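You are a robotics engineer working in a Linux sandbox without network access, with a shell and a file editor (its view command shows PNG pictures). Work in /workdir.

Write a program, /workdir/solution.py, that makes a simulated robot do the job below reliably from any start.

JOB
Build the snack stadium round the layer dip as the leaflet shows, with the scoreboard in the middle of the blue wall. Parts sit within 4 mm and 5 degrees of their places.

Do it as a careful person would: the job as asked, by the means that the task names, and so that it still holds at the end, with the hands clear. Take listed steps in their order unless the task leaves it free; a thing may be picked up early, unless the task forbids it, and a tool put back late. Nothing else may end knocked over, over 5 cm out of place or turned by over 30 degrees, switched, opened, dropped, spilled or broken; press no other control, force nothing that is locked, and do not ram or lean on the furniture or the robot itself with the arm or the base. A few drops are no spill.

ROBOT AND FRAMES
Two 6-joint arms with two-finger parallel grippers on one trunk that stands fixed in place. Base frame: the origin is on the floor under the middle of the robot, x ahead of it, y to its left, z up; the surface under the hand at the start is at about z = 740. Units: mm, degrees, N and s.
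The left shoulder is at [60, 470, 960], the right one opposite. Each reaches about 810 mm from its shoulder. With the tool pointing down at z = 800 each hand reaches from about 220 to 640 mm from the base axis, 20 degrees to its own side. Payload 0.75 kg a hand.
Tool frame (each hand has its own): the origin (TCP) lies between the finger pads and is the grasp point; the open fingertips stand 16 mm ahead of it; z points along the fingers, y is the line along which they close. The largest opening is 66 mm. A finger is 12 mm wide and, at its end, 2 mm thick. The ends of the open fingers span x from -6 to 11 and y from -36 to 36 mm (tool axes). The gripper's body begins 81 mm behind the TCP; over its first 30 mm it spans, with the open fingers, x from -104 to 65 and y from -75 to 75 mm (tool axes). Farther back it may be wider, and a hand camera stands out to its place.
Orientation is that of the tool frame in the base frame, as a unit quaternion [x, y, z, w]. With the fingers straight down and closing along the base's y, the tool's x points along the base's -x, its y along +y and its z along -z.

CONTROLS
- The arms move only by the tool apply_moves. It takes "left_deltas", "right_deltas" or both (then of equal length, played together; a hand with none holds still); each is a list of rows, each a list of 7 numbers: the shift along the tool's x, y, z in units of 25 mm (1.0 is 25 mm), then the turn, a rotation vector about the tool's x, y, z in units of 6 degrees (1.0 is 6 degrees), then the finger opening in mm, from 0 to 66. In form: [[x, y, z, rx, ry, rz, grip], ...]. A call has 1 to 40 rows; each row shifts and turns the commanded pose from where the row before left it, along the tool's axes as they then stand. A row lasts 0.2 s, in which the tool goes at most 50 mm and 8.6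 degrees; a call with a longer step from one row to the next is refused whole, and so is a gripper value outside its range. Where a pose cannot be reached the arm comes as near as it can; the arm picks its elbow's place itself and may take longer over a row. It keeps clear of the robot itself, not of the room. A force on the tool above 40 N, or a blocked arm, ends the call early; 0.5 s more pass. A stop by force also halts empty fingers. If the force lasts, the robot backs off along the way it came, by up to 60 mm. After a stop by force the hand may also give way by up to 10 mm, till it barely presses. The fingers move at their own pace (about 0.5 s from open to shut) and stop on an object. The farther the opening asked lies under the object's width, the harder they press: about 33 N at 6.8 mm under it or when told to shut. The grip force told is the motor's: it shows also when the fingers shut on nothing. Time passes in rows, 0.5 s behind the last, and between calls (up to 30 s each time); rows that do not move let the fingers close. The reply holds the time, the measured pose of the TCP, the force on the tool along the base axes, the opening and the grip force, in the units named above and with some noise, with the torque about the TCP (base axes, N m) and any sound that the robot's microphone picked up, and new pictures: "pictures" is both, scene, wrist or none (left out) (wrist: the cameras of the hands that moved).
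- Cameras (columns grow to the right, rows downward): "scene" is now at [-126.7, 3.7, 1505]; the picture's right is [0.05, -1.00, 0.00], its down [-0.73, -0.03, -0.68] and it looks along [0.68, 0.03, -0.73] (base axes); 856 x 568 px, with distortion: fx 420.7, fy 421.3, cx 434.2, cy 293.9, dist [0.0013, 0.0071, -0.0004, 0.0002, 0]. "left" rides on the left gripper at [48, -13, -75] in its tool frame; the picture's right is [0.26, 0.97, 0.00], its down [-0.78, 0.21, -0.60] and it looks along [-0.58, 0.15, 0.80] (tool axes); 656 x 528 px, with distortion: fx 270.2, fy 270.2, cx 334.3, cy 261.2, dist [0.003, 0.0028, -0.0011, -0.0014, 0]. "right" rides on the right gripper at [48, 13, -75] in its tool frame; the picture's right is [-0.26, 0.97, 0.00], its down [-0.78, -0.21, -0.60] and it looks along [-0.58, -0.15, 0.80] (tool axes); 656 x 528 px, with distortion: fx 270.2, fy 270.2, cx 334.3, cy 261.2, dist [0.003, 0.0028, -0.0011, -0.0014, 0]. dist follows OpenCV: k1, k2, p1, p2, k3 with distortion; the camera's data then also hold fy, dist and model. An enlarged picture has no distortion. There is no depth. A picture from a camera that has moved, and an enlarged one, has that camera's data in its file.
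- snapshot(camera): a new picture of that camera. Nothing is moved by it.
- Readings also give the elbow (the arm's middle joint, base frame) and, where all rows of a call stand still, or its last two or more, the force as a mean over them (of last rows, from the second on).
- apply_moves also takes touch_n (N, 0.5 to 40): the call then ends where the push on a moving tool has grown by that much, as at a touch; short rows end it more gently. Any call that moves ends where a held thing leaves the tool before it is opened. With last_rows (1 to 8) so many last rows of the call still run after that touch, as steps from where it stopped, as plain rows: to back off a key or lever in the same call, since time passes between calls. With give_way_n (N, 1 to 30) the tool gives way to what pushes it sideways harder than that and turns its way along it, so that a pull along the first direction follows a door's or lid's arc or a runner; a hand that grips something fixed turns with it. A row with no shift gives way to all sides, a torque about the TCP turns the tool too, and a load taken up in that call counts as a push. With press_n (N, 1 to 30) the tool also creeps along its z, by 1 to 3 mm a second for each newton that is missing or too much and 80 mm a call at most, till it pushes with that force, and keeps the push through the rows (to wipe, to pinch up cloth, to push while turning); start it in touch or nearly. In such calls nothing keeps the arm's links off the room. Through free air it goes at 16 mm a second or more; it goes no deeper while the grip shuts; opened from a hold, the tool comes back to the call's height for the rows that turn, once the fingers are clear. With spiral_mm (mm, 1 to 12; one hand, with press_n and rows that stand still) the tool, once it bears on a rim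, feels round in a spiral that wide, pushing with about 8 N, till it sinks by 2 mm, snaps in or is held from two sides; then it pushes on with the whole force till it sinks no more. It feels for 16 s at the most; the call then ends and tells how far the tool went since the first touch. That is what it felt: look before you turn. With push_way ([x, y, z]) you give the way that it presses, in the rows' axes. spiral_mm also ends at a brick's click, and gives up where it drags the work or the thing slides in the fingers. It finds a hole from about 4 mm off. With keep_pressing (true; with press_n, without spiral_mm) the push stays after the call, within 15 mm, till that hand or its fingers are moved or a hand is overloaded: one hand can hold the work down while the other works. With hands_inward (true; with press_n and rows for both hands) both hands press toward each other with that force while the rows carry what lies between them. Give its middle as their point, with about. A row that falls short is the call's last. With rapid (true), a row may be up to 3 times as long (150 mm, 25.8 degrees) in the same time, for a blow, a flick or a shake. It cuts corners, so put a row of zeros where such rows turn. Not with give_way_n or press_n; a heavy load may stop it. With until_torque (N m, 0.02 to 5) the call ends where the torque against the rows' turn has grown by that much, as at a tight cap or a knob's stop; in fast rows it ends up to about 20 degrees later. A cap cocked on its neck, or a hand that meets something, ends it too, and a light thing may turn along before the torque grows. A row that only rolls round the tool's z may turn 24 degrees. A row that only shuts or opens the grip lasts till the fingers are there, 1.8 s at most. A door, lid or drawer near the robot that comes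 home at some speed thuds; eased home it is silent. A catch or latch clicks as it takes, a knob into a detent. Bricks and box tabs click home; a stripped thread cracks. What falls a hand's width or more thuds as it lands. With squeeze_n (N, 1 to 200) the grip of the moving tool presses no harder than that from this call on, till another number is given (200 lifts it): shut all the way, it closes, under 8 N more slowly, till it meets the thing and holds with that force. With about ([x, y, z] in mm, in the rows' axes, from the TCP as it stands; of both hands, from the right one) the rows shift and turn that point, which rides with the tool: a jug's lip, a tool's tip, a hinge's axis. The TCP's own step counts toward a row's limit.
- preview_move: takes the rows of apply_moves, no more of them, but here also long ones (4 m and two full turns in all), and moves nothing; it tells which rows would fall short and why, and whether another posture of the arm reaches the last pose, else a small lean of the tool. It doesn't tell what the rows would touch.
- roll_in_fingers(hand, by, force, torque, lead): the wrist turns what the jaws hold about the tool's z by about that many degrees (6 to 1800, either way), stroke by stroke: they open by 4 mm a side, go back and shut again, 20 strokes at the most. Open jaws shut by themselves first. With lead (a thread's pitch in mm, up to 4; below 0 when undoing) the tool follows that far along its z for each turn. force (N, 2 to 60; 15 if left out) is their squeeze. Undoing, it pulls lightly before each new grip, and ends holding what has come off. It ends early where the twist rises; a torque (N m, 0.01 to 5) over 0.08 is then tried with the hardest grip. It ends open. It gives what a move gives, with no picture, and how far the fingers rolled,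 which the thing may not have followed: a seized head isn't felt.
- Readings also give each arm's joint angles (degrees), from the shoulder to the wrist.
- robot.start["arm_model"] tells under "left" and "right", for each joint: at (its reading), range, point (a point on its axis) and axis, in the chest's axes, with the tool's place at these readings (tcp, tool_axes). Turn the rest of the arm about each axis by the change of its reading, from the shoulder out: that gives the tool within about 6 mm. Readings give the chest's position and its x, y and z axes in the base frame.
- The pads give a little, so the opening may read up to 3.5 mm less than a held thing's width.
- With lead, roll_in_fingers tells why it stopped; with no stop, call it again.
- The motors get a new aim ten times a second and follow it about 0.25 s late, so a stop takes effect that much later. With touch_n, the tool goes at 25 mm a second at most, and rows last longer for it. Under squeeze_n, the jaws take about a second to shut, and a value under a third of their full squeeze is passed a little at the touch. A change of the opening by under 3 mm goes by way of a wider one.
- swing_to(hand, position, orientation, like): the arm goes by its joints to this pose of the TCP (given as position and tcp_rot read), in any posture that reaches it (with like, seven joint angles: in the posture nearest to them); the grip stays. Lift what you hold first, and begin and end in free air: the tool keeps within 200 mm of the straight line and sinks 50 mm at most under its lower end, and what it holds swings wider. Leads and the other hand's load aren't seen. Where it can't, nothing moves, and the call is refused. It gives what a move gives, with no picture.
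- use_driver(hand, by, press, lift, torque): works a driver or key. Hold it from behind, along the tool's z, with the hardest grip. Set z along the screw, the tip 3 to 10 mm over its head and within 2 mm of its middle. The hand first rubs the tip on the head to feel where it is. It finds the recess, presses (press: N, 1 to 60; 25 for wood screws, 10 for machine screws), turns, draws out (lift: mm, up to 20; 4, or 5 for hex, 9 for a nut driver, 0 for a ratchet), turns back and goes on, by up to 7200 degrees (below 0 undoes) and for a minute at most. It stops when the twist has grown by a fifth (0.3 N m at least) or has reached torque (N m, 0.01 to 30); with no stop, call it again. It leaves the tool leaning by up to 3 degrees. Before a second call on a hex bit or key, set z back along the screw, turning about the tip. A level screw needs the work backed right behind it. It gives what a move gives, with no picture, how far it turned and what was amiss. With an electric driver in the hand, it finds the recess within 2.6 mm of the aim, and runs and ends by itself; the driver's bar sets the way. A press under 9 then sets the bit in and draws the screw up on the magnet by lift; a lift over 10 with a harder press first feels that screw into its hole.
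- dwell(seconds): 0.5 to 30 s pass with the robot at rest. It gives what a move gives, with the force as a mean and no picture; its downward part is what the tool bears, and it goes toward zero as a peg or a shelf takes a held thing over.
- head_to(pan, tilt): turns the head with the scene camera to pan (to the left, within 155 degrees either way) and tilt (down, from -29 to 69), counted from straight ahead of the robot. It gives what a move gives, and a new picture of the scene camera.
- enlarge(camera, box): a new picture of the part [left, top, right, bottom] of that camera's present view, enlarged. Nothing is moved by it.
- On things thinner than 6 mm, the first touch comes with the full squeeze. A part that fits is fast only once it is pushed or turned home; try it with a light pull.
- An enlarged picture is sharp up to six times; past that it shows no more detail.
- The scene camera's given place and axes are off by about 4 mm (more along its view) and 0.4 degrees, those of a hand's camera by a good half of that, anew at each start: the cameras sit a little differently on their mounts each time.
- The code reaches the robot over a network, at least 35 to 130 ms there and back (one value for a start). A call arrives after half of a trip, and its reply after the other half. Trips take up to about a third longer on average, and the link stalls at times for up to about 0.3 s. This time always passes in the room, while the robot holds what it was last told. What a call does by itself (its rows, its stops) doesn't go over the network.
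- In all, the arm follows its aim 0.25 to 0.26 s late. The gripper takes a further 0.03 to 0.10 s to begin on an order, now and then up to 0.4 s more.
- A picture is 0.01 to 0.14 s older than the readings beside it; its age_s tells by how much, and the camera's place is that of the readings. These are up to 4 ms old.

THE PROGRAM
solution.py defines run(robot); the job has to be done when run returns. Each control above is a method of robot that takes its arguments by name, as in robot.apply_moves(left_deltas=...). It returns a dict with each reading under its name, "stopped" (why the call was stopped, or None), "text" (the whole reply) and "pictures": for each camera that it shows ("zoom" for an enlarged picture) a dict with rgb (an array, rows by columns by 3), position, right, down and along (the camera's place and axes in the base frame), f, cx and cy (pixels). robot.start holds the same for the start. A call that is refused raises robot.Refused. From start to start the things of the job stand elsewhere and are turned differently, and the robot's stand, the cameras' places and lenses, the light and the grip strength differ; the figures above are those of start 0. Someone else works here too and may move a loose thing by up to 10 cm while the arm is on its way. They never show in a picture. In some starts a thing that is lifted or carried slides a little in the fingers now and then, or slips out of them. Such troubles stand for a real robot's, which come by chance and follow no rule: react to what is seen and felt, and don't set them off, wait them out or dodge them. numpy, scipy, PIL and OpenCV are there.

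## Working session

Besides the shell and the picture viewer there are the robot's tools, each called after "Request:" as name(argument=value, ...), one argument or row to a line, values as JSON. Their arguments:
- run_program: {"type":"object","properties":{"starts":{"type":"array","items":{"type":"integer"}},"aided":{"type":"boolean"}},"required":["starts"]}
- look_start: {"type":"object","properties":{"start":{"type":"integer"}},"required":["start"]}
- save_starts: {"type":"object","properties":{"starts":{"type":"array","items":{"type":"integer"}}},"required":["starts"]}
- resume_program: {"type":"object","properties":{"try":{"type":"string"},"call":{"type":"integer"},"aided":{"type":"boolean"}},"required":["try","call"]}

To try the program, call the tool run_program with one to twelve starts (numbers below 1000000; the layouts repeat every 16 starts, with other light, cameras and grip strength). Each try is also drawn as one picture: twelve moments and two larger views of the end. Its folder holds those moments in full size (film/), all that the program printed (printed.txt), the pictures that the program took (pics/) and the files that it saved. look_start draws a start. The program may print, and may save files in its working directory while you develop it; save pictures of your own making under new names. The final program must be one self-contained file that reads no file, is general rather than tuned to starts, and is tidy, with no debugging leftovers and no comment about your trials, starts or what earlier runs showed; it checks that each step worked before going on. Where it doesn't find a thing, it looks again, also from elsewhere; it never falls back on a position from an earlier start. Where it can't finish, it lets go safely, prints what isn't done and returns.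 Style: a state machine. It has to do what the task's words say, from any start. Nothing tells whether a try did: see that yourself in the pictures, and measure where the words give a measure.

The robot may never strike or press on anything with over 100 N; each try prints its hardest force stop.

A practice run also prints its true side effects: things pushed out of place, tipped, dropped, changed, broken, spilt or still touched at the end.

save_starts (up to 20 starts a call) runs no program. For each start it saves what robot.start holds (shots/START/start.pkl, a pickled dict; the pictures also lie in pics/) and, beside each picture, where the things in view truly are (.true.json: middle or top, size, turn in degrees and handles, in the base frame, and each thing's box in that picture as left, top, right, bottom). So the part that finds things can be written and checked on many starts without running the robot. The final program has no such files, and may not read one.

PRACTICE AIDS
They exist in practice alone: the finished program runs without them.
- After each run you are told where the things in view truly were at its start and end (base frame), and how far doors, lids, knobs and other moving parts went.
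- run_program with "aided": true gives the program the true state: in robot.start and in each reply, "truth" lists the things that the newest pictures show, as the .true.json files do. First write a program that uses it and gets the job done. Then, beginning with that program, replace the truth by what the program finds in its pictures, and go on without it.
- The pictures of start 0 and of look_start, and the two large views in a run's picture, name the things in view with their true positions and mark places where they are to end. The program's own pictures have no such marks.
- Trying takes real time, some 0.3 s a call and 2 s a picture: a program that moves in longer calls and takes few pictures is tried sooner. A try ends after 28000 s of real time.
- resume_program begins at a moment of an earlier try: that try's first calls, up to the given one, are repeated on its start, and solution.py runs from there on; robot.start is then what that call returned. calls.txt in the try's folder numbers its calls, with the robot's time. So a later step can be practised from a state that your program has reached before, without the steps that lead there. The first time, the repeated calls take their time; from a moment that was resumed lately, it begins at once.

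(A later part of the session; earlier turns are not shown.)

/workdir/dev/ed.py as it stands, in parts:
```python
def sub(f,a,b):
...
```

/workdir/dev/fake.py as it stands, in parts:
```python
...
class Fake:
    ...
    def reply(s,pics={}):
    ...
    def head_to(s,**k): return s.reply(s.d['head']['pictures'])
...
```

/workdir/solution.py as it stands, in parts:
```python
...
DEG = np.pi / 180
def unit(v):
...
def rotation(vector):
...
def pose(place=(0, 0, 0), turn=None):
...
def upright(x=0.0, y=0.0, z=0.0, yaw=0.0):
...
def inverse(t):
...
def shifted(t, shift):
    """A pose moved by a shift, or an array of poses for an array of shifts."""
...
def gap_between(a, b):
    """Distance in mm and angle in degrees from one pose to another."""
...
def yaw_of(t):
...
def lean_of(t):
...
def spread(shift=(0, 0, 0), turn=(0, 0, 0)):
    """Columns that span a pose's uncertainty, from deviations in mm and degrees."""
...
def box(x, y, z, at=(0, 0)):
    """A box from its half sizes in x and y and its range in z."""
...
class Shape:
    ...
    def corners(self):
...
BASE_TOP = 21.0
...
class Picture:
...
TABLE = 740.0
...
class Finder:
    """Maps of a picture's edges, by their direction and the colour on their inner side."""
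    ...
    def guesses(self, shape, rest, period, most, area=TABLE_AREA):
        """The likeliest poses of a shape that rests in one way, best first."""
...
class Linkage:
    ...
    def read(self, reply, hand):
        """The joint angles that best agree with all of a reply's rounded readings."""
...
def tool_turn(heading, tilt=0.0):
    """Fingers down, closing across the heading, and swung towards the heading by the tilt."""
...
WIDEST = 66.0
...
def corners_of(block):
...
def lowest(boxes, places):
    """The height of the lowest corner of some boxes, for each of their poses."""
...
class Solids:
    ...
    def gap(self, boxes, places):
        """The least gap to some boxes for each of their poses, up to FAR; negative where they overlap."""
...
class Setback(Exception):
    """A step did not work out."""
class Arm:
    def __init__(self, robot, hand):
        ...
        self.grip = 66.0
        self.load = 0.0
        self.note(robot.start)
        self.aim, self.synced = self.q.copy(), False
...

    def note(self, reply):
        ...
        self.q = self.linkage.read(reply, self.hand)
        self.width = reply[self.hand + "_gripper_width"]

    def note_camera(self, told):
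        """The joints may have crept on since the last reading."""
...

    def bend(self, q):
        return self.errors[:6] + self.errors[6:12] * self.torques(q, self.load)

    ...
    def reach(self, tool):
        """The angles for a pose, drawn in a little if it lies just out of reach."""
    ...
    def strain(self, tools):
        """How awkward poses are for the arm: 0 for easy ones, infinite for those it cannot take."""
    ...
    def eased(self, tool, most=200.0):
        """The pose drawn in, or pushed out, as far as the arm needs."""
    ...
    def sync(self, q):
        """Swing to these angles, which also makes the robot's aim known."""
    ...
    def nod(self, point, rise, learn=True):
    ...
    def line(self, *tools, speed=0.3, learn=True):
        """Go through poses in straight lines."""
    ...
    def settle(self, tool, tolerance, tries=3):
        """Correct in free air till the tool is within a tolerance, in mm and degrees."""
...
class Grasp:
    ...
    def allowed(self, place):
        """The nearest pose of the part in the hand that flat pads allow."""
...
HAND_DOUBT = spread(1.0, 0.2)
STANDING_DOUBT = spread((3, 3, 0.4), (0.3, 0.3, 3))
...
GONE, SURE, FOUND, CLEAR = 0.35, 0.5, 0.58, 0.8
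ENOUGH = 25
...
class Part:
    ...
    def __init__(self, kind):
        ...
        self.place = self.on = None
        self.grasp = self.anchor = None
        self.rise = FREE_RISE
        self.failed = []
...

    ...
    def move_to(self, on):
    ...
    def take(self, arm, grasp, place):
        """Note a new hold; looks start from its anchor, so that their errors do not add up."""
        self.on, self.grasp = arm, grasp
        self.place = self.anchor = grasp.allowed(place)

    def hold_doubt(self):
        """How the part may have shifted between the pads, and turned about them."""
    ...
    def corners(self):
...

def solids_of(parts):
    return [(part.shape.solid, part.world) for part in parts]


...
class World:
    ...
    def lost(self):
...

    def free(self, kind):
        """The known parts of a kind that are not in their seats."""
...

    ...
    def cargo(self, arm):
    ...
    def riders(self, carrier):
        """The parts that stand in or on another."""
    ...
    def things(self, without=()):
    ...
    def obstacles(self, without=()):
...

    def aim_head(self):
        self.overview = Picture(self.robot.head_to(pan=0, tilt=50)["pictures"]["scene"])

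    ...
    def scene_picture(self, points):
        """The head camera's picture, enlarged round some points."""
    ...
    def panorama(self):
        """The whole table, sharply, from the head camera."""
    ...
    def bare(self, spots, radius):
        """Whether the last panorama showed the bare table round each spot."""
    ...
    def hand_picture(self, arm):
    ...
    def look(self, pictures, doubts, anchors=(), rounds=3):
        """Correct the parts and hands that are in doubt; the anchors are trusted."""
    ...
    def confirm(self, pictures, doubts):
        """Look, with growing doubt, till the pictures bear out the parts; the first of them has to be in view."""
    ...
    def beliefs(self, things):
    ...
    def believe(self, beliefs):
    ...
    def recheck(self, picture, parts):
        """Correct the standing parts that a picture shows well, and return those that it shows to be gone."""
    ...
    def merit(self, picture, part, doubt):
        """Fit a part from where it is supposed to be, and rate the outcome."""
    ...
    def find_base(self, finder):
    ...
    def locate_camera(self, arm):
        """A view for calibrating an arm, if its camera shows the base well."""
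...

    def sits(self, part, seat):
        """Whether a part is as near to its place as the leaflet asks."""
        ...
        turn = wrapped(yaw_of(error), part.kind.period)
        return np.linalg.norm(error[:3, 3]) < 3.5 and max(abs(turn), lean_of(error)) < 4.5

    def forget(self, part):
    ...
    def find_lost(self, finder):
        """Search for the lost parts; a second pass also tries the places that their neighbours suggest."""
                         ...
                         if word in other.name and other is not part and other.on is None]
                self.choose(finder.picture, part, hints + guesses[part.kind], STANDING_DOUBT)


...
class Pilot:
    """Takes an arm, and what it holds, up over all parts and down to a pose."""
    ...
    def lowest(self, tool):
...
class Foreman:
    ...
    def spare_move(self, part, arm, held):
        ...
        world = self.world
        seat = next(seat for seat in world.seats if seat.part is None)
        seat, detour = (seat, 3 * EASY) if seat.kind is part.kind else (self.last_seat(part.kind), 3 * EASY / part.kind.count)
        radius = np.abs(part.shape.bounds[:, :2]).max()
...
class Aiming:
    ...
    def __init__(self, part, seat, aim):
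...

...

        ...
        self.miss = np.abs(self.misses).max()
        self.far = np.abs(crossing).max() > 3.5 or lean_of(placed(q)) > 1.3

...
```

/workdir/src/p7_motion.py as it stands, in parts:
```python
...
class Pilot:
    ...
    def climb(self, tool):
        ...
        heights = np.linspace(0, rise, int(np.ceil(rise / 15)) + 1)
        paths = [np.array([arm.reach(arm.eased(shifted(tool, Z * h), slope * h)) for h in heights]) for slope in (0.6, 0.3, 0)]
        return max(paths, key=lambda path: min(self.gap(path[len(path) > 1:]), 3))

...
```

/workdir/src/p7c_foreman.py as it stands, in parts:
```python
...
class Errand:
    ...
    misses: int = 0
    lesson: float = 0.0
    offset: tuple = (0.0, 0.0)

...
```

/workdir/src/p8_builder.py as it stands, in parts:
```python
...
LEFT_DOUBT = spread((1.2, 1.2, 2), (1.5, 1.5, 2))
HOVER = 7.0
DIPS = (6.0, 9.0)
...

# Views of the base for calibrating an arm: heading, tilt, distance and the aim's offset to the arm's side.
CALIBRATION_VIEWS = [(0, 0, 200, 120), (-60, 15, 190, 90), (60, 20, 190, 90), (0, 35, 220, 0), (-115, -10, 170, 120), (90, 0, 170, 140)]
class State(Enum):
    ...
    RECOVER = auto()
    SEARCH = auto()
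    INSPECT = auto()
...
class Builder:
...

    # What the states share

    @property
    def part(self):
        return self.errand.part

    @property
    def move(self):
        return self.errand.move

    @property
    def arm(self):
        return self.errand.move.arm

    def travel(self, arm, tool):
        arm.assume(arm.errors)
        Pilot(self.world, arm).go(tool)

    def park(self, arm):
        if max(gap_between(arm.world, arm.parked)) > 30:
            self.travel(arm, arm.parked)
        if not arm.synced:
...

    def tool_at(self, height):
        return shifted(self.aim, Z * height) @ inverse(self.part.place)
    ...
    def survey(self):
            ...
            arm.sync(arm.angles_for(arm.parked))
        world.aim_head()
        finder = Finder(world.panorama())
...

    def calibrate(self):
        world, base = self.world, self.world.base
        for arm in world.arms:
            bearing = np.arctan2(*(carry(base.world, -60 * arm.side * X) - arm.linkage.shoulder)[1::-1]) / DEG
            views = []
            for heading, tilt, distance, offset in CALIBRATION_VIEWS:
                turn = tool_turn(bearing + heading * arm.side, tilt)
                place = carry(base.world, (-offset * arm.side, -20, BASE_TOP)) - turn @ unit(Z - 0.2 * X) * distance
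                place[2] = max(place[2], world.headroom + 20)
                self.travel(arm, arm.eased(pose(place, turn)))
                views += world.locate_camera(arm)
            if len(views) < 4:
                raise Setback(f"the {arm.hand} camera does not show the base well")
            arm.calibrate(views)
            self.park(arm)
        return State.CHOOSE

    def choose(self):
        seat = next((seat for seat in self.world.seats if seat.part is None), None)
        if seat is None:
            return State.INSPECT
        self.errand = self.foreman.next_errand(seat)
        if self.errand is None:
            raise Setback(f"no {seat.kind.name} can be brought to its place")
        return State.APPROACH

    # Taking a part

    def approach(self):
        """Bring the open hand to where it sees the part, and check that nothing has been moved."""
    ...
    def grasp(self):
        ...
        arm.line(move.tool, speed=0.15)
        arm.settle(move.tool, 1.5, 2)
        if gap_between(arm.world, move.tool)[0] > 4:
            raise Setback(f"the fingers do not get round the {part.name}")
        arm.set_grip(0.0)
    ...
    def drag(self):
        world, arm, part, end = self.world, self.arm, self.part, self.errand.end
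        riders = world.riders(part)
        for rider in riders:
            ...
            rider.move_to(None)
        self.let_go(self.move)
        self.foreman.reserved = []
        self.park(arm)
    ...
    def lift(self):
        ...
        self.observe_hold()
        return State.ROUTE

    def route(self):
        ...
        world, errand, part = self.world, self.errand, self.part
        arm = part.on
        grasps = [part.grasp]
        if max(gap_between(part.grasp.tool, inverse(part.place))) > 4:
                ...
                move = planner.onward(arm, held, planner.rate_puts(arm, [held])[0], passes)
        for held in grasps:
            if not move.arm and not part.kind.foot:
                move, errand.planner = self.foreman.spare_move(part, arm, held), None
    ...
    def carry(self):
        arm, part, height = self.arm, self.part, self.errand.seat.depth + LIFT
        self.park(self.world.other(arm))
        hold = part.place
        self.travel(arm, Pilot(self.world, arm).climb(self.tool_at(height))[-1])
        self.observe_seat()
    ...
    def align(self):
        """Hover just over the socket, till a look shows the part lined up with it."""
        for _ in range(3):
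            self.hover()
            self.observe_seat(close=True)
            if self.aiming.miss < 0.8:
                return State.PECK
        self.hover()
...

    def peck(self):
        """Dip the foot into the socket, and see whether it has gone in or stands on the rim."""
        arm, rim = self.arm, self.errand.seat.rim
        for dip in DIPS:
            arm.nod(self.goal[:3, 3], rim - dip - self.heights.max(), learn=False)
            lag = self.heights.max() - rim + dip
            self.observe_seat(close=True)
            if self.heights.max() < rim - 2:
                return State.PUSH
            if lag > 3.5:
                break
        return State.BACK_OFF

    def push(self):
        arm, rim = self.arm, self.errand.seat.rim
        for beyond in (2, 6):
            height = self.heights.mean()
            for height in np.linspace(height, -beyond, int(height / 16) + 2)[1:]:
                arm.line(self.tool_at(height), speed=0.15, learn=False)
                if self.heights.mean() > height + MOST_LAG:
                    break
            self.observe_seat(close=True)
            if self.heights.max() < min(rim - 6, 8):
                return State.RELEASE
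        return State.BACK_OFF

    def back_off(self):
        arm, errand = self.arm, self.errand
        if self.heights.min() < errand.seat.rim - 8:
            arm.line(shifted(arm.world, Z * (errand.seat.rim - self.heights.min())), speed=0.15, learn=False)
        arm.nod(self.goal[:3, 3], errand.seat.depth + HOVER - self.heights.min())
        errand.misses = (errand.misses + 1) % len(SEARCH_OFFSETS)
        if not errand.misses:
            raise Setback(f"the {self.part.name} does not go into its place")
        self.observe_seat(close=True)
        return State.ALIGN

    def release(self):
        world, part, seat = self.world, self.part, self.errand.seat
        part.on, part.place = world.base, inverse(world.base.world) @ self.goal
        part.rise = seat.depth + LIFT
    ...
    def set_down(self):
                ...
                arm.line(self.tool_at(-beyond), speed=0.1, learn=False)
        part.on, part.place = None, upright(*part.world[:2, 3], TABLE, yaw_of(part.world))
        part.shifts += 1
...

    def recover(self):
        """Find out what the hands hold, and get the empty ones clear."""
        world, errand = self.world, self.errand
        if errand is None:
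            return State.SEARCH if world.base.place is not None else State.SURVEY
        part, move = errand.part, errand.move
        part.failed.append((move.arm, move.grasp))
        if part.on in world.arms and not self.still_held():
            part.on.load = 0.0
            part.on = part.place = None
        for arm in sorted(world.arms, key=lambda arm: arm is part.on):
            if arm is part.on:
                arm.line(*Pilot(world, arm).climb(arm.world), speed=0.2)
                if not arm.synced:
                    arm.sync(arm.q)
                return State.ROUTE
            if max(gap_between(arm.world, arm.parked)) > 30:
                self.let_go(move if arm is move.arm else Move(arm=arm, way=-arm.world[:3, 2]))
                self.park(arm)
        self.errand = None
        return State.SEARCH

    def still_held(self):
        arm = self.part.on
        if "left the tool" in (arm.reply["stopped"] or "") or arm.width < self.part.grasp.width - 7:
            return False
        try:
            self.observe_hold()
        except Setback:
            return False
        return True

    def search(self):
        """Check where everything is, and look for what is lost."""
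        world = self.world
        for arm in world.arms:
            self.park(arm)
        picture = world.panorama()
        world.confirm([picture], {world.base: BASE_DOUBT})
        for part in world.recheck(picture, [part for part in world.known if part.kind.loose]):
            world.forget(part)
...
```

```bash
cd /workdir; grep -h -o "stopped: .*" runs/*/printed.txt */printed.txt 2>/dev/null | sort | uniq -c | head; ls; ls dev; cat dev/mk.sh dev/rp.py dev/h3.py; cat src/p4b*.py | head -60
```

```text
      1 stopped: stopped in row 9 (right hand): the held thing left the tool; the commanded pose is now the measured one
dev
lay.py
pics
runs
shots
solution.py
src
start0
v
D4.pkl
a1.py
a10.py
a11.py
a2.py
a3.py
a4.py
a5.py
a6.py
a7.py
a8.py
a9.py
b1.py
b10.py
b11.py
b12.py
b13.py
b14.py
b2.py
b3.py
b4.py
b5.py
b6.py
b7.py
b8.py
b9.py
c1.py
c2.py
c3.py
cal7.pkl
d1.py
d2.py
d3.py
d4.py
d5.py
d6.py
dry.py
e.py
e1.py
e2.py
e3.py
e4.py
e5.py
e6.py
e7.py
e8.py
ed.py
edges7.pkl
edit.py
err7.pkl
explib.py
f1.py
fake.py
g1.py
g2.py
g3.py
g4.py
g5.py
g6.py
h1.py
h2.py
h3.py
h4.py
kin.py
lib.py
log.py
mk.sh
mkv.py
o1
o2
ov.sh
pano.py
places0.pkl
places1.pkl
places10.pkl
places11.pkl
places12.pkl
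places13.pkl
places14.pkl
places15.pkl
places2.pkl
places3.pkl
places4.pkl
places5.pkl
places6.pkl
places7.pkl
places8.pkl
places9.pkl
plot.py
rp.py
sl.sh
stop1.py
t.py
t0.py
t1.py
var.py
view.py
vl.py
x1.py
xlib.py
#!/bin/bash
cd /workdir; cat src/p*.py "$@" > solution.py
"""replay helpers: load a run's log"""
import os;os.environ['OMP_NUM_THREADS']='1'
from d1 import *
from PIL import Image
def rdir(n): return glob.glob(f'/workdir/runs/{n:03d}_*')[0] if isinstance(n,int) else '/workdir/runs/'+n
def rlog(n): return pickle.load(open(rdir(n)+'/log.pkl','rb'))
def rpic(n,no,cam):
    f=f'{rdir(n)}/pics/{no:03d}_{cam}';j=json.load(open(f+'.json'))
    return f,j
class Rob:
    def __init__(s,start): s.start=start
def restore(B,S):
    W=B.world;T=W.parts+W.arms
    for p,(pl,on,rise,sh) in zip(W.parts,S['parts']): p.place,p.on,p.rise,p.shifts=pl,None if on is None else T[on],rise,sh
    for p,(an,g) in zip(W.parts,S['holds']): p.anchor,p.grasp=an,g and Grasp(**g)
    W.seats[:]=[s for s in W.seats if s.name in S['names']]
    for s,i in zip(W.seats,S['seats']): s.part=None if i is None else T[i]
    for a,d in zip(W.arms,S['arms']):
        a.assume(d['errors'])
        for k,v in d.items(): setattr(a,k,v)
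    B.foreman.prepared=S['prepared']
    W.overview=Picture(B.robot.start['pictures']['scene'],S['head'][1]);W.overview.camera=Frame(S['head'][0])
def replay(n,look,L=None):
    L=L or rlog(n);e=[l for l in L['looks'] if l['n']==look][0];B=Builder(Rob(L['start']));restore(B,e['S']);W=B.world;T=W.parts+W.arms
    files=sorted(glob.glob(rdir(n)+'/pics/*.json'));P=[]
    for no,hand,data in e['pics']:
        f=[f for f in files if f.endswith((f'_{hand}.json','_zoom.json')) and np.allclose(json.load(open(f))['position'],data['position'],atol=.06) and abs(json.load(open(f))['cx']-data['cx'])<.06]
        f=min(f,key=lambda f:abs(int(os.path.basename(f).split('_')[0])-(no or 0)))
        d=dict(data,rgb=np.array(Image.open(f[:-4]+'png').convert('RGB')))
        if hand:
            P.append(W.from_hand(W.arms[hand=='right'],d))
        else: P.append(W.from_head(d))
    return B,P,{T[i]:d for i,d in e['doubts']}
def pano(n,W):
    fs=sorted(glob.glob(rdir(n)+'/pics/*zoom.json'))[:6]
    W.table_view=W.from_head(stitched([dict(json.load(open(f)),rgb=np.array(Image.open(f[:-4]+'png').convert('RGB'))) for f in fs]))
def drawn(pic,sights):
    im=pic.rgb.copy()
    for s in sights:
        if s.picture is pic and s.count:
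            for p,w in zip(s.pixels,getattr(s,'support',np.zeros(s.count))): cv2.circle(im,(int(p[0]*16),int(p[1]*16)),14,(0,255,0) if w>0.5 else (255,0,255),-1,cv2.LINE_AA,4)
    return im
def montage(rows,scale=1):
    ims=[np.hstack([cv2.resize(i,None,fx=528/i.shape[0],fy=528/i.shape[0],interpolation=cv2.INTER_AREA)[:528] for i in r]) for r in rows];w=max(i.shape[1] for i in ims)
    cv2.imwrite('/workdir/v/a.jpg',cv2.resize(np.vstack([np.pad(i,((0,0),(0,w-i.shape[1]),(0,0))) for i in ims]),None,fx=scale,fy=scale,interpolation=cv2.INTER_AREA)[...,::-1])
D6=np.array([1,1,1,57.3,57.3,57.3])
def crop(p,sights,pt,mm,dots=True):
    c=p.pixels(np.array([pt]))[0].astype(int);r=int(mm*p.focal[0]/np.linalg.norm(pt-p.camera.world[:3,3]))
    big=cv2.copyMakeBorder(p.rgb,999,999,999,999,cv2.BORDER_CONSTANT);c=np.clip(c,-500,1300)
    im=cv2.resize(big[999+c[1]-r:999+c[1]+r,999+c[0]-r:999+c[0]+r],(528,528),interpolation=cv2.INTER_CUBIC)
    for g in sights:
        if dots and g.picture is p and g.count:
            for q,w in zip(g.pixels,g.support): cv2.circle(im,tuple(((q-c+r+.5)*264/r*8).astype(int)),12,(0,255,0) if w>.5 else (255,0,255),-1,cv2.LINE_AA,3)
    return im
from rp import *
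import lib
np.set_printoptions(precision=2,suppress=True,linewidth=200)
def gs(foot=28,bar=75,top=122,half=28.2,r=3,rs=4,w=6):
    shape = Shape("yellow", [box(w, w, (0, foot))], step=1.5)
    shape.add_rod((0, 0, foot), (0, 0, bar-3), rs)
    shape.add_rod((0, -26, bar), (0, 26, bar), r)
    for s in (-1, 1):
        shape.add_rod((0, s * half, bar+2), (0, s * half, top), r)
        shape.add_ring(top, r, at=(0, s * half))
    return shape
cases=[]
for run,ns,seated in(('019_start5',(51,),1),('019_start14',(33,35,36),1),('019_start5',(37,38),0),('019_start14',(21,22),0)):
    L=rlog(run)
    for n in ns: cases.append((run,n,seated,*replay(run,n,L)))
def score(v,show=False):
    sh=gs(**v);tot=0;out=[]
    for run,n,seated,B,P,D in cases:
        W=B.world;p=next(iter(D));p.shape=sh;keep=W.beliefs([p,W.base,*W.arms]);a=P[0].arm
        w=p.world;g=upright(*w[:2,3],TABLE+(FLOOR if seated else 5),yaw_of(w));p.place=g if p.on is None else inverse(p.on.world)@g
        W.look(P,{p:spread((2,2,0.01 if seated else 5),(.5,.5,2)),a:HAND_DOUBT,W.base:spread((.5,.5,0),(0,0,.1))},anchors=[W.holder])
        s=[s for s in W.sights if s.shape is sh and s.count];t=sum(x.agreement*x.count for x in s)/sum(x.count for x in s);tot+=t*(1 if seated else .5);out.append((round(t,2),round(p.world[2,3]-TABLE,1)))
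        W.believe(keep)
    if show: print(v,round(tot,3),out)
    return tot
v=dict(foot=31,bar=78,top=125,half=28.2,r=3,rs=4,w=6)
score(dict(v,foot=28,bar=75,top=122),1);score(v,1)
for k,steps in dict(foot=(-2,-1,-.5,.5,1,2),bar=(-2,-1,-.5,.5,1,2),top=(-1,-.5,.5),half=(-.4,-.2,.2),r=(-.2,.2),rs=(-.2,.2),w=(-.2,.2)).items():
    r={d:score(dict(v,**{k:v[k]+d})) for d in(0,*steps)};print(k,v[k],{d:round(float(x),3) for d,x in sorted(r.items())});v[k]+=max(r,key=r.get)
score(v,1)
# ---------------------------------------------------------------------------
# The gripper's outline, in the tool's frame, and gaps between boxes
# ---------------------------------------------------------------------------

WIDEST = 66.0
FAR = 25.0

# Sections through a finger: z, its range in x, and its range in y outside the pad.
FINGER = np.array([[-80, -23, 21, 4, 40], [-65, -24, 23, 4, 33], [-57, -27, 29, 3.5, 30], [-50, -25, 28, 3, 28],
                   [-40, -20, 21, 2.5, 24], [-10, -11, 13.5, 0.5, 12], [16.5, -3, 7, 0, 2.5]])
FINGER_CUTS = [-80, -57, -40, -28, -18, -10, -3, 4, 11, 16.5]


def corners_of(block):
    return np.array(list(itertools.product(*np.transpose(block))), float)


def finger_pieces(width):
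    """Convex pieces of both fingers, each as the eight corners of a warped box."""
    return [np.array([(x, side * (width / 2 + y), z) for z, *spans in pair for x in spans[:2] for y in spans[2:]])
            for side in (-1, 1) for pair in zip(FINGER, FINGER[1:])]


def finger_boxes(width):
    back, front, inner, outer = (np.interp(FINGER_CUTS, FINGER[:, 0], column) for column in FINGER.T[1:])
    boxes = np.stack([np.column_stack([pick(x[:-1], x[1:]), pick(y[:-1], y[1:]) + width / 2, z]) for pick, x, y, z in
                      ((np.minimum, back, inner, FINGER_CUTS[:-1]), (np.maximum, front, outer, FINGER_CUTS[1:]))], 1)
    return np.vstack([boxes, np.sort(boxes * (1, -1, 1), 1)])


def body_boxes(side=None):
    """The rail, the neck, the wrist, the bulky mount and the hand camera, of one hand or of either."""
    camera = (-26, 26) if side is None else sorted((-side, -side * 26))
    return np.array([[(-37, -77, -103), (29, 77, -74)], [(-38, -28, -175), (24, 28, -103)],
                     [(-38, -42, -232), (34, 42, -175)], [(-113, -25, -143), (-38, 25, -95)],
                     [(29, camera[0], -94), (63, camera[1], -71)]], float)


def hand_boxes(width, side=None):
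    return np.vstack([finger_boxes(width), body_boxes(side)])


def lowest(boxes, places):
    """The height of the lowest corner of some boxes, for each of their poses."""
    up = places[..., 2, :3]
    return places[..., 2, 3] + (up @ boxes.mean(1).T - np.abs(up) @ np.ptp(boxes, axis=1).T / 2).min(-1)


class Solids:
    """Things to keep clear of, given as pairs of boxes and their pose."""

    def __init__(self, items):
        self.items = list(items)
        self.half = np.vstack([np.ptp(boxes, axis=1) / 2 for boxes, _ in self.items])
        self.axes = np.vstack([np.tile(place[:3, :3], (len(boxes), 1, 1)) for boxes, place in self.items])
        middle = np.vstack([carry(place, boxes.mean(1)) for boxes, place in self.items])
        self.middle = np.einsum("ki,kij->kj", middle, self.axes)
        self.into = self.axes.transpose(1, 0, 2).reshape(3, -1)

    def gap(self, boxes, places):
```

```bash
cd /workdir/dev; cat ed.py; cat > t.py <<'EOF'
from ed import sub
s=open('/workdir/src/p8_builder.py').read()
def between(a,b,new):
    global s
    i=s.index(a);j=s.index(b,i) if b else len(s)
    s=s[:i]+new+s[j:]
def rep(a,b):
    global s
    assert s.count(a)==1,(a,s.count(a))
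    s=s.replace(a,b)
between('HOVER = 7.0','# Views of the base','''HOVER = 8.5
DIPS = (6.0, 9.0)
MOST_LAG = 6.0
MOST_SHAKES = 18
MOST_MISSES = 7
MOST_ROUTES = 8
MOST_SETBACKS = 12
MOST_REWORK = 3
SURVEY_PANS = (0, 12, -12)
SEARCH_OFFSETS = 1.2 * np.array([(0, 0), (0, 0), (0, 0), (1, 0), (-1, 0), (0, 1), (0, -1),
                                 (0, 0), (0, 0), (1, 1), (-1, -1), (1, -1), (-1, 1), (0, 0)])

# Where a hand looks for lost parts from: its place, to its own side, and its heading.
SWEEP_VIEWS = [((430, 540, 1030), 0), ((470, 290, 1030), 0), ((450, 60, 1030), -25), ((330, 200, 1030), -60)]

''')
between('    SEARCH = auto()','    # What the states share','''    REGAIN = auto()
    SEARCH = auto()
    SWEEP = auto()
    INSPECT = auto()
    GIVE_UP = auto()
    DONE = auto()


TAKING = (State.APPROACH, State.GRASP, State.DRAG, State.LIFT, State.MEET, State.TAKE_OVER)
PUTTING = (State.CARRY, State.ALIGN, State.PECK, State.PUSH, State.BACK_OFF, State.RELEASE, State.SET_DOWN)


class Builder:
    """Each state is a method of its name that returns the next state."""

    def __init__(self, robot):
        self.robot = robot
        self.world = World(robot)
        self.foreman = Foreman(self.world)
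        self.errand = None
        self.setbacks = self.rework = 0

    def run(self, state=State.SURVEY):
        while state is not State.DONE:
            try:
                state = getattr(self, state.name.lower())()
            except (Setback, self.robot.Refused, ValueError, ArithmeticError) as setback:
                print(f"{state.name}: {setback}")
                state = self.after_setback(state)

    def after_setback(self, state):
        if state in TAKING:
            self.part.bad_takes.append(self.move)
        if state in PUTTING:
            self.part.bad_puts.append(self.move)
        self.setbacks += 1
        if self.setbacks < MOST_SETBACKS:
            return State.RECOVER
        return State.DONE if state is State.GIVE_UP else State.GIVE_UP

''')
between('    @property\n    def aim(self)','    @property\n    def aiming','''    @property
    def aim(self):
        """The goal, moved a little when the part keeps missing its socket."""
        return self.goal @ upright(*self.errand.offset)

''')
rep('''    def tool_at(self, height):''','''    @property
    def slope(self):
        """How much higher the part's foot is at the end that its x points to."""
        return self.heights @ (-0.5, -0.5, 0.5, 0.5)

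    @property
    def lean(self):
        return lean_of(inverse(self.goal) @ self.part.world)

    @property
    def drift(self):
        """How far the part has shifted or turned in the fingers since its way was planned."""
        return max(gap_between(inverse(self.errand.hold), inverse(self.part.place)))

    @property
    def laden(self):
        return self.errand is not None and self.part.on in self.world.arms

    def tool_at(self, height):''')
rep('world.aim_head()','world.aim_head(SURVEY_PANS[self.setbacks % len(SURVEY_PANS)])')
between('    def calibrate(self):','    def choose(self)','''    def calibrate(self):
        """Find out where one arm's hand and camera truly are, from looks at the base."""
        world, base = self.world, self.world.base
        arm = next(arm for arm in world.arms if not arm.calibrated)
        bearing = np.arctan2(*(carry(base.world, -60 * arm.side * X) - arm.linkage.shoulder)[1::-1]) / DEG
        views, before = [], base.place
        for heading, tilt, distance, offset in CALIBRATION_VIEWS:
            turn = tool_turn(bearing + heading * arm.side, tilt)
            place = carry(base.world, (-offset * arm.side, -20, BASE_TOP)) - turn @ unit(Z - 0.2 * X) * distance
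            place[2] = max(place[2], world.headroom + 20) + 10 * (self.setbacks % 3)
            self.travel(arm, arm.eased(pose(place, turn)))
            views += world.locate_camera(arm)
        self.park(arm)
        self.observe([], {base: BASE_DOUBT}, base.corners)
        if max(gap_between(before, base.place)) > 2:
            raise Setback("the base has been moved")
        if len(views) < 4:
            raise Setback(f"the {arm.hand} camera does not show the base well")
        arm.calibrate(views)
        return self.resume(bool(world.lost))

    def resume(self, sweep=False):
        if self.laden:
            return State.ROUTE
        if not all(arm.calibrated for arm in self.world.arms):
            return State.CALIBRATE
        return State.SWEEP if sweep else State.CHOOSE

''')
rep('''        seat = next((seat for seat in self.world.seats if seat.part is None), None)
        if seat is None:
            return State.INSPECT
        self.errand = self.foreman.next_errand(seat)
''','''        seat, self.errand = self.world.next_seat, None
        if seat is None:
            return State.INSPECT
        self.errand = self.foreman.next_errand(seat)
''')
rep('''        arm.settle(move.tool, 1.5, 2)
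        if gap_between(arm.world, move.tool)[0] > 4:''','''        arm.settle(move.tool, 1.5, 2)
        arm.settle(move.tool, 3.0, 2)
        if gap_between(arm.world, move.tool)[0] > 5:''')
between('''        riders = world.riders(part)''','''        self.let_go(self.move)
        self.foreman.reserved''','''        riders, hold = world.riders(part), inverse(arm.world) @ part.world
        for rider in riders:
            rider.move_to(part)
        part.shifts += 1
        try:
            arm.line(end @ inverse(hold), speed=0.1, learn=False)
        finally:
            part.place = standing(arm.world @ hold)
            for rider in riders:
                rider.move_to(None)
''')
between('''        arm = part.on
        grasps = [part.grasp]''','''        for held in grasps:
            if not move.arm and not part.kind.foot''','''        arm, errand.hold = part.on, part.place
        errand.routes += 1
        if errand.routes % MOST_ROUTES == 0:
            raise Setback(f"the {part.name} keeps shifting in the fingers")
        off = max(gap_between(part.grasp.tool, inverse(part.place)))
        actual = replace(part.grasp, tool=inverse(part.place), guiding=part.grasp.guiding + (off / 8) ** 2)
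        grasps = [actual] * bool(off > 4) + [part.grasp] * bool(off < 10)
        if off > 12:
            errand.passes = 2
        move, planner = Move(), errand.planner
        for passes, held in itertools.product(range(max(errand.passes, 0), errand.passes + 1 if part.kind.pinches else 3), grasps):
            if planner and not move.arm:
                move = planner.onward(arm, held, planner.rate_puts(arm, [held])[0], passes)
''')
between('''        hold = part.place
        self.travel(arm, Pilot''','''            return State.ROUTE
        Pilot(self.world, arm).sink''','''        self.travel(arm, Pilot(self.world, arm).over(self.tool_at(height)))
        self.observe_seat()
        if self.drift > 4:
''')
rep('arm, part, height = self.arm, self.part, self.errand.seat.depth + LIFT','arm, height = self.arm, self.errand.seat.depth + LIFT')
rep('''        for _ in range(3):
            self.hover()
''','''        for _ in range(3):
            if self.drift > 8:
                return State.ROUTE
            self.hover()
''')
between('    def peck(self):','    def release(self)','''    def peck(self):
        """Dip the foot into the socket, and see whether it has gone in or stands on the rim."""
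        arm, rim = self.arm, self.errand.seat.rim
        self.errand.slope = self.slope
        for dip in DIPS:
            arm.nod(self.goal[:3, 3], rim - dip - self.heights.max(), learn=False)
            self.observe_seat(close=True)
            if self.heights.max() < rim - 2 and self.lean < 4:
                return State.PUSH
            if self.heights.max() > rim - 1:
                break
        return State.BACK_OFF

    def push(self):
        """Let the part down step by step, as long as it follows and stays upright."""
        arm, rim, start = self.arm, self.errand.seat.rim, self.heights.mean()
        for height in [*np.linspace(start, -2, int(max(start, 0) / 22) + 2)[1:], -6]:
            arm.line(self.tool_at(height), speed=0.15, learn=False)
            self.observe_seat(close=True)
            if height < 0 and self.heights.max() < min(rim - 6, 8):
                return State.RELEASE
            if self.lean > 4 or self.heights.mean() > max(height, 0) + MOST_LAG + 6 * (height < 0):
                break
        return State.BACK_OFF

    def back_off(self):
        """Lift the part off again. An end that has caught on the rim tells which way to aim; else try each way in turn."""
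        arm, errand, seat = self.arm, self.errand, self.errand.seat
        errand.misses += 1
        tipped = self.slope - errand.slope
        if abs(tipped) > 3:
            errand.lesson = np.clip(errand.lesson - 0.8 * np.sign(tipped), -2, 2)
        errand.offset = (errand.lesson, 0) + SEARCH_OFFSETS[errand.misses % len(SEARCH_OFFSETS)] * seat.play * (abs(tipped) <= 3)
        if self.heights.min() < seat.rim - 8:
            arm.line(shifted(arm.world, Z * (seat.rim - self.heights.min())), speed=0.15, learn=False)
        arm.nod(self.goal[:3, 3], np.clip(seat.depth + HOVER - self.heights.min(), 0, 30), learn=False)
        if errand.misses % MOST_MISSES == 0:
            raise Setback(f"the {self.part.name} does not go into its place")
        self.observe_seat(close=True)
        return State.ALIGN

''')
rep('None, upright(*part.world[:2, 3], TABLE, yaw_of(part.world))','None, standing(part.world)')
between('    def recover(self):',None,'''    def recover(self):
        self.clear_hands()
        if self.laden:
            return State.REGAIN
        self.errand = None
        return State.SURVEY if self.world.base.place is None else State.SEARCH

    def clear_hands(self):
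        """Note a part that has slipped out, park the empty hands, and raise a laden one."""
        world, move = self.world, self.move if self.errand else Move()
        if self.laden and self.part.slipped:
            self.part.on.load = 0.0
            world.forget(self.part)
        empty = [arm for arm in world.arms if not world.cargo(arm) and max(gap_between(arm.world, arm.parked)) > 30]
        for arm in empty:
            self.let_go(move if arm is move.arm else Move(arm=arm, opening=arm.grip, way=-arm.world[:3, 2]))
        for arm in empty:
            self.park(arm)
        if self.laden:
            Pilot(world, self.part.on).rise()

    def regain(self):
        """Take the held part to the side, see anew how it sits in the hand, and plan afresh."""
        world, errand, part, arm = self.world, self.errand, self.part, self.part.on
        world.find_hold(part)
        pilot = Pilot(world, arm)
        aside = pose((390, 450 * arm.side, 1060), tool_turn((20 * (self.setbacks % 3) - 30) * arm.side, 20))
        self.travel(arm, pilot.over(arm.eased(pilot.levelled(aside))))
        arm.sync(arm.q)
        if not world.find_hold(part):
            raise Setback(f"the {part.name} does not show in the {arm.hand} hand")
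        if errand.planner:
            errand.planner, errand.passes = Planner(world, errand.seat, world.obstacles([part]), part), 2
        return State.SEARCH

    def search(self):
        """Check where everything is, and look for what is lost."""
        world = self.world
        for arm in world.arms:
            if not world.cargo(arm):
                self.park(arm)
        before = world.base.place
        world.take_stock(Finder(world.panorama()))
        if max(gap_between(before, world.base.place)) > 5:
            world.base.shifts, self.foreman = 0, Foreman(world)
        return self.resume(bool(world.lost))

    def sweep(self):
        """Look for lost parts from elsewhere, with the hands' cameras."""
        world = self.world
        for arm in world.arms:
            for (x, y, z), heading in SWEEP_VIEWS:
                if world.lost:
                    self.travel(arm, arm.eased(pose((x, y * arm.side, z), tool_turn(heading * arm.side, 40))))
                    world.find_lost(Finder(world.hand_picture(arm)))
            self.park(arm)
        return State.CHOOSE

    def inspect(self):
        """Look the stadium over, and seat again what has left its place and carries nothing."""
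        world = self.world
        for arm in world.arms:
            self.park(arm)
        seated = [seat.part for seat in world.seats]
        picture = world.scene_picture(np.vstack([part.corners for part in (world.base, *seated)]))
        world.confirm([picture], {world.base: BASE_DOUBT})
        gone = world.recheck(picture, seated)
        doubtful = [seat for seat in world.seats if seat.part in gone or not world.sits(seat.part, seat, 1.3)]
        hosts = [host for seat in world.seats for host in seat.hosts]
        for seat in doubtful:
            print(f"The {seat.name} seems to be out of place.")
            if seat not in hosts and self.rework < MOST_REWORK:
                seat.part = None
        if world.next_seat:
            self.rework += 1
            return State.SEARCH
        print("The stadium is built.")
        return State.DONE

    def give_up(self):
        print("Not done:", ", ".join(seat.name for seat in self.world.seats if seat.part is None))
        self.clear_hands()
        if self.laden:
            self.lay_down()
        return State.DONE

    def lay_down(self):
        """Leave the held part on a bare spot of the table, whichever way up it is."""
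        world, part, arm = self.world, self.part, self.part.on
        pilot = Pilot(world, arm)
        shifts = SPARE_SPOTS - part.corners.mean(0) * (1, 1, 0) + Z * (TABLE + 2 - pilot.lowest(arm.world))
        tools = shifted(arm.world, shifts)
        room = np.min([pilot.things.gap(boxes, tools @ place) for boxes, place in pilot.bodies], axis=0)
        tool = tools[np.argmin(arm.strain(tools) + closeness(room / 2) + 20 * ~world.bare(SPARE_SPOTS, 30))]
        self.travel(arm, shifted(tool, Z * LIFT))
        arm.line(tool, speed=0.1)
        part.move_to(None)
        self.let_go(Move(arm=arm, opening=min(part.grasp.width + 2 * PLAYS[0], WIDEST), way=Z))
        self.park(arm)


def run(robot):
    Builder(robot).run()
''')
open('/workdir/src/p8_builder.py','w').write(s)

sub('p7c','    lesson: float = 0.0\n','    slope: float = 0.0\n    lesson: float = 0.0\n')
sub('p7c','''        seat = next(seat for seat in world.seats if seat.part is None)
        seat, detour''','''        seat = world.next_seat
        seat, detour''')
sub('p7d','lean_of(placed(q)) > 1.3','lean_of(placed(q)) > 1.3 or abs(yaw_of(placed(q))) > 1.8')
sub('p5_','''    def bend(self, q):''','''    @property
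    def calibrated(self):
        return self.errors.any()

    def bend(self, q):''')
sub('p5_','''        self.load = 0.0
        self.note(robot.start)''','''        self.load, self.emptied = 0.0, False
        self.note(robot.start)''')
sub('p5_','''        self.width = reply[self.hand + "_gripper_width"]
''','''        self.width = reply[self.hand + "_gripper_width"]
        self.emptied |= "left the tool" in (reply.get("stopped") or "")
''')
sub('p6','''        self.grasp = self.anchor = None
''','''        self.grasp = self.anchor = self.stood = None
        self.width = 0.0
''')
sub('p6','''        self.on, self.grasp = arm, grasp
        self.place = self.anchor = grasp.allowed(place)
''','''        if not isinstance(self.on, Arm):
            self.stood = self.world
        self.on, self.grasp, self.width, arm.emptied = arm, grasp, arm.width, False
        self.place = self.anchor = grasp.allowed(place)

    @property
    def slipped(self):
        return self.on.emptied or self.on.width < 0.4 * self.width - 1
''')
sub('p6','''def solids_of(parts):''','''def standing(place):
    return upright(*place[:2, 3], TABLE, yaw_of(place))


def solids_of(parts):''')
sub('p6','''    def free(self, kind):''','''    @property
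    def next_seat(self):
        return next((seat for seat in self.seats if seat.part is None), None)

    def free(self, kind):''')
sub('p6','''    def aim_head(self):
        self.overview = Picture(self.robot.head_to(pan=0,''','''    def aim_head(self, pan):
        self.overview = Picture(self.robot.head_to(pan=pan,''')
sub('p6','''    def sits(self, part, seat):''','''    def find_hold(self, part):
        """Whether the cameras show how a part sits in the hand, even if it has swung far about the pads."""
        arm, rated = part.on, [(0, part.anchor, None)]
        pictures = [self.hand_picture(arm), self.scene_picture(carry(arm.world, corners_of(box(120, 120, (-60, 120)))))]
        before = self.beliefs([arm, part])
        for pitch in (0, 20, -20, 40, -40, 60, -60, 80, -80):
            self.believe({**before, part: pose(turn=rotation(Y * pitch * DEG)) @ part.anchor})
            seen = self.look(pictures, {part: 3 * part.hold_doubt(), arm: HAND_DOUBT})[part]
            if seen.share > FOUND and seen.count >= ENOUGH:
                rated.append((seen.share * seen.count ** 0.2, part.grasp.allowed(part.place), pitch))
                if seen.share > CLEAR:
                    break
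        self.believe(before)
        _, part.anchor, pitch = max(rated, key=lambda entry: entry[0])
        part.place = part.anchor
        return pitch is not None

    def sits(self, part, seat, leeway=1.0):''')
sub('p6','''np.linalg.norm(error[:3, 3]) < 3.5 and max(abs(turn), lean_of(error)) < 4.5''','''np.linalg.norm(error[:3, 3]) < 3.5 * leeway and max(abs(turn), lean_of(error)) < 4.0 * leeway''')
sub('p6','''                self.choose(finder.picture, part, hints + guesses[part.kind], STANDING_DOUBT)
''','''                hints += [part.stood] * (part.stood is not None)
                self.choose(finder.picture, part, hints + guesses[part.kind], STANDING_DOUBT)

    def take_stock(self, finder):
        """Check the base and all parts against a picture of the whole table, and search for those that have gone."""
        picture, base = finder.picture, self.base
        place = base.place
        if self.look([picture], {base: STANDING_DOUBT[:, [0, 1, 5]]})[base].share < FOUND:
            self.find_base(finder)
        if base.place is None:
            base.place = place
            raise Setback("the base is not to be seen")
        unseated = [part for kind in self.kinds.values() for part in self.free(kind)]
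        for part in self.recheck(picture, [part for part in unseated if part is not base and part.on not in self.arms]):
            self.forget(part)
        self.find_lost(finder)
        seat = self.next_seat
        for part in [part for part in self.lost if seat and part.kind is seat.kind][:1]:
            part.on, part.place = base, inverse(base.world) @ seat.goal(base)
            if self.merit(picture, part, spread(1.2, (1.5, 1.5, 6))) < FOUND:
                self.forget(part)
        for part in self.free(seat.kind) if seat else ():
            if part.on is base and self.sits(part, seat):
                seat.part = part
''')
sub('p7_','''        paths = [np.array([arm.reach(arm.eased(shifted(tool, Z * h), slope * h)) for h in heights]) for slope in (0.6, 0.3, 0)]
''','''        free = next((h for h in heights if self.gap(arm.reach(shifted(tool, Z * h))[None]) > 0), 0)
        paths = [np.array([arm.reach(arm.eased(shifted(tool, Z * h), slope * max(h - free, 0))) for h in heights])
                 for slope in (0.6, 0.3, 0)]
''')
EOF
python3 t.py; cat lib.py | head -20; ./mk.sh; python3 -m pyflakes ../solution.py 2>&1 | head
```

```text
def sub(f,a,b):
    import glob
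    f=glob.glob(f'/workdir/src/{f}*.py')[0] if '/' not in f else f
    s=open(f).read();assert s.count(a)==1,(f,s.count(a),a);open(f,'w').write(s.replace(a,b))
import glob,pickle,sys,time,json
for _f in sorted(glob.glob('/workdir/src/p*.py')):
    exec(compile(open(_f).read(),_f,'exec'))
from view import load,pics,sheet
np.set_printoptions(precision=2,suppress=True,linewidth=200)
def draw(pic,sights,scale=1,crop=None):
    im=cv2.resize(pic.rgb,None,fx=scale,fy=scale,interpolation=cv2.INTER_CUBIC)
    hid=cv2.resize((pic.clear_to<1e4).astype(np.uint8),None,fx=scale,fy=scale,interpolation=cv2.INTER_NEAREST)
    cs,_=cv2.findContours((hid>0).astype(np.uint8),cv2.RETR_LIST,cv2.CHAIN_APPROX_SIMPLE); cv2.drawContours(im,cs,-1,(0,120,255),1)
    for s in sights:
        if s.picture is not pic or not s.count: continue
        sup=getattr(s,'support',np.zeros(s.count))
        if len(sup)!=s.count: sup=np.zeros(s.count)
        for p,w in zip(s.pixels,sup):
            q=((p+0.5)*scale-0.5)*16
            cv2.circle(im,(int(q[0]),int(q[1])),18,(0,255,0) if w>0.5 else (255,0,255),-1,cv2.LINE_AA,4)
    if crop is not None: im=im[int(crop[1]*scale):int(crop[3]*scale),int(crop[0]*scale):int(crop[2]*scale)]
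    return im
def faces(sights,solids=(),fixed=(),sig=1.0,verbose=True):
    """joint LSQ of face offsets and frames"""
python3.13: No module named pyflakes
```

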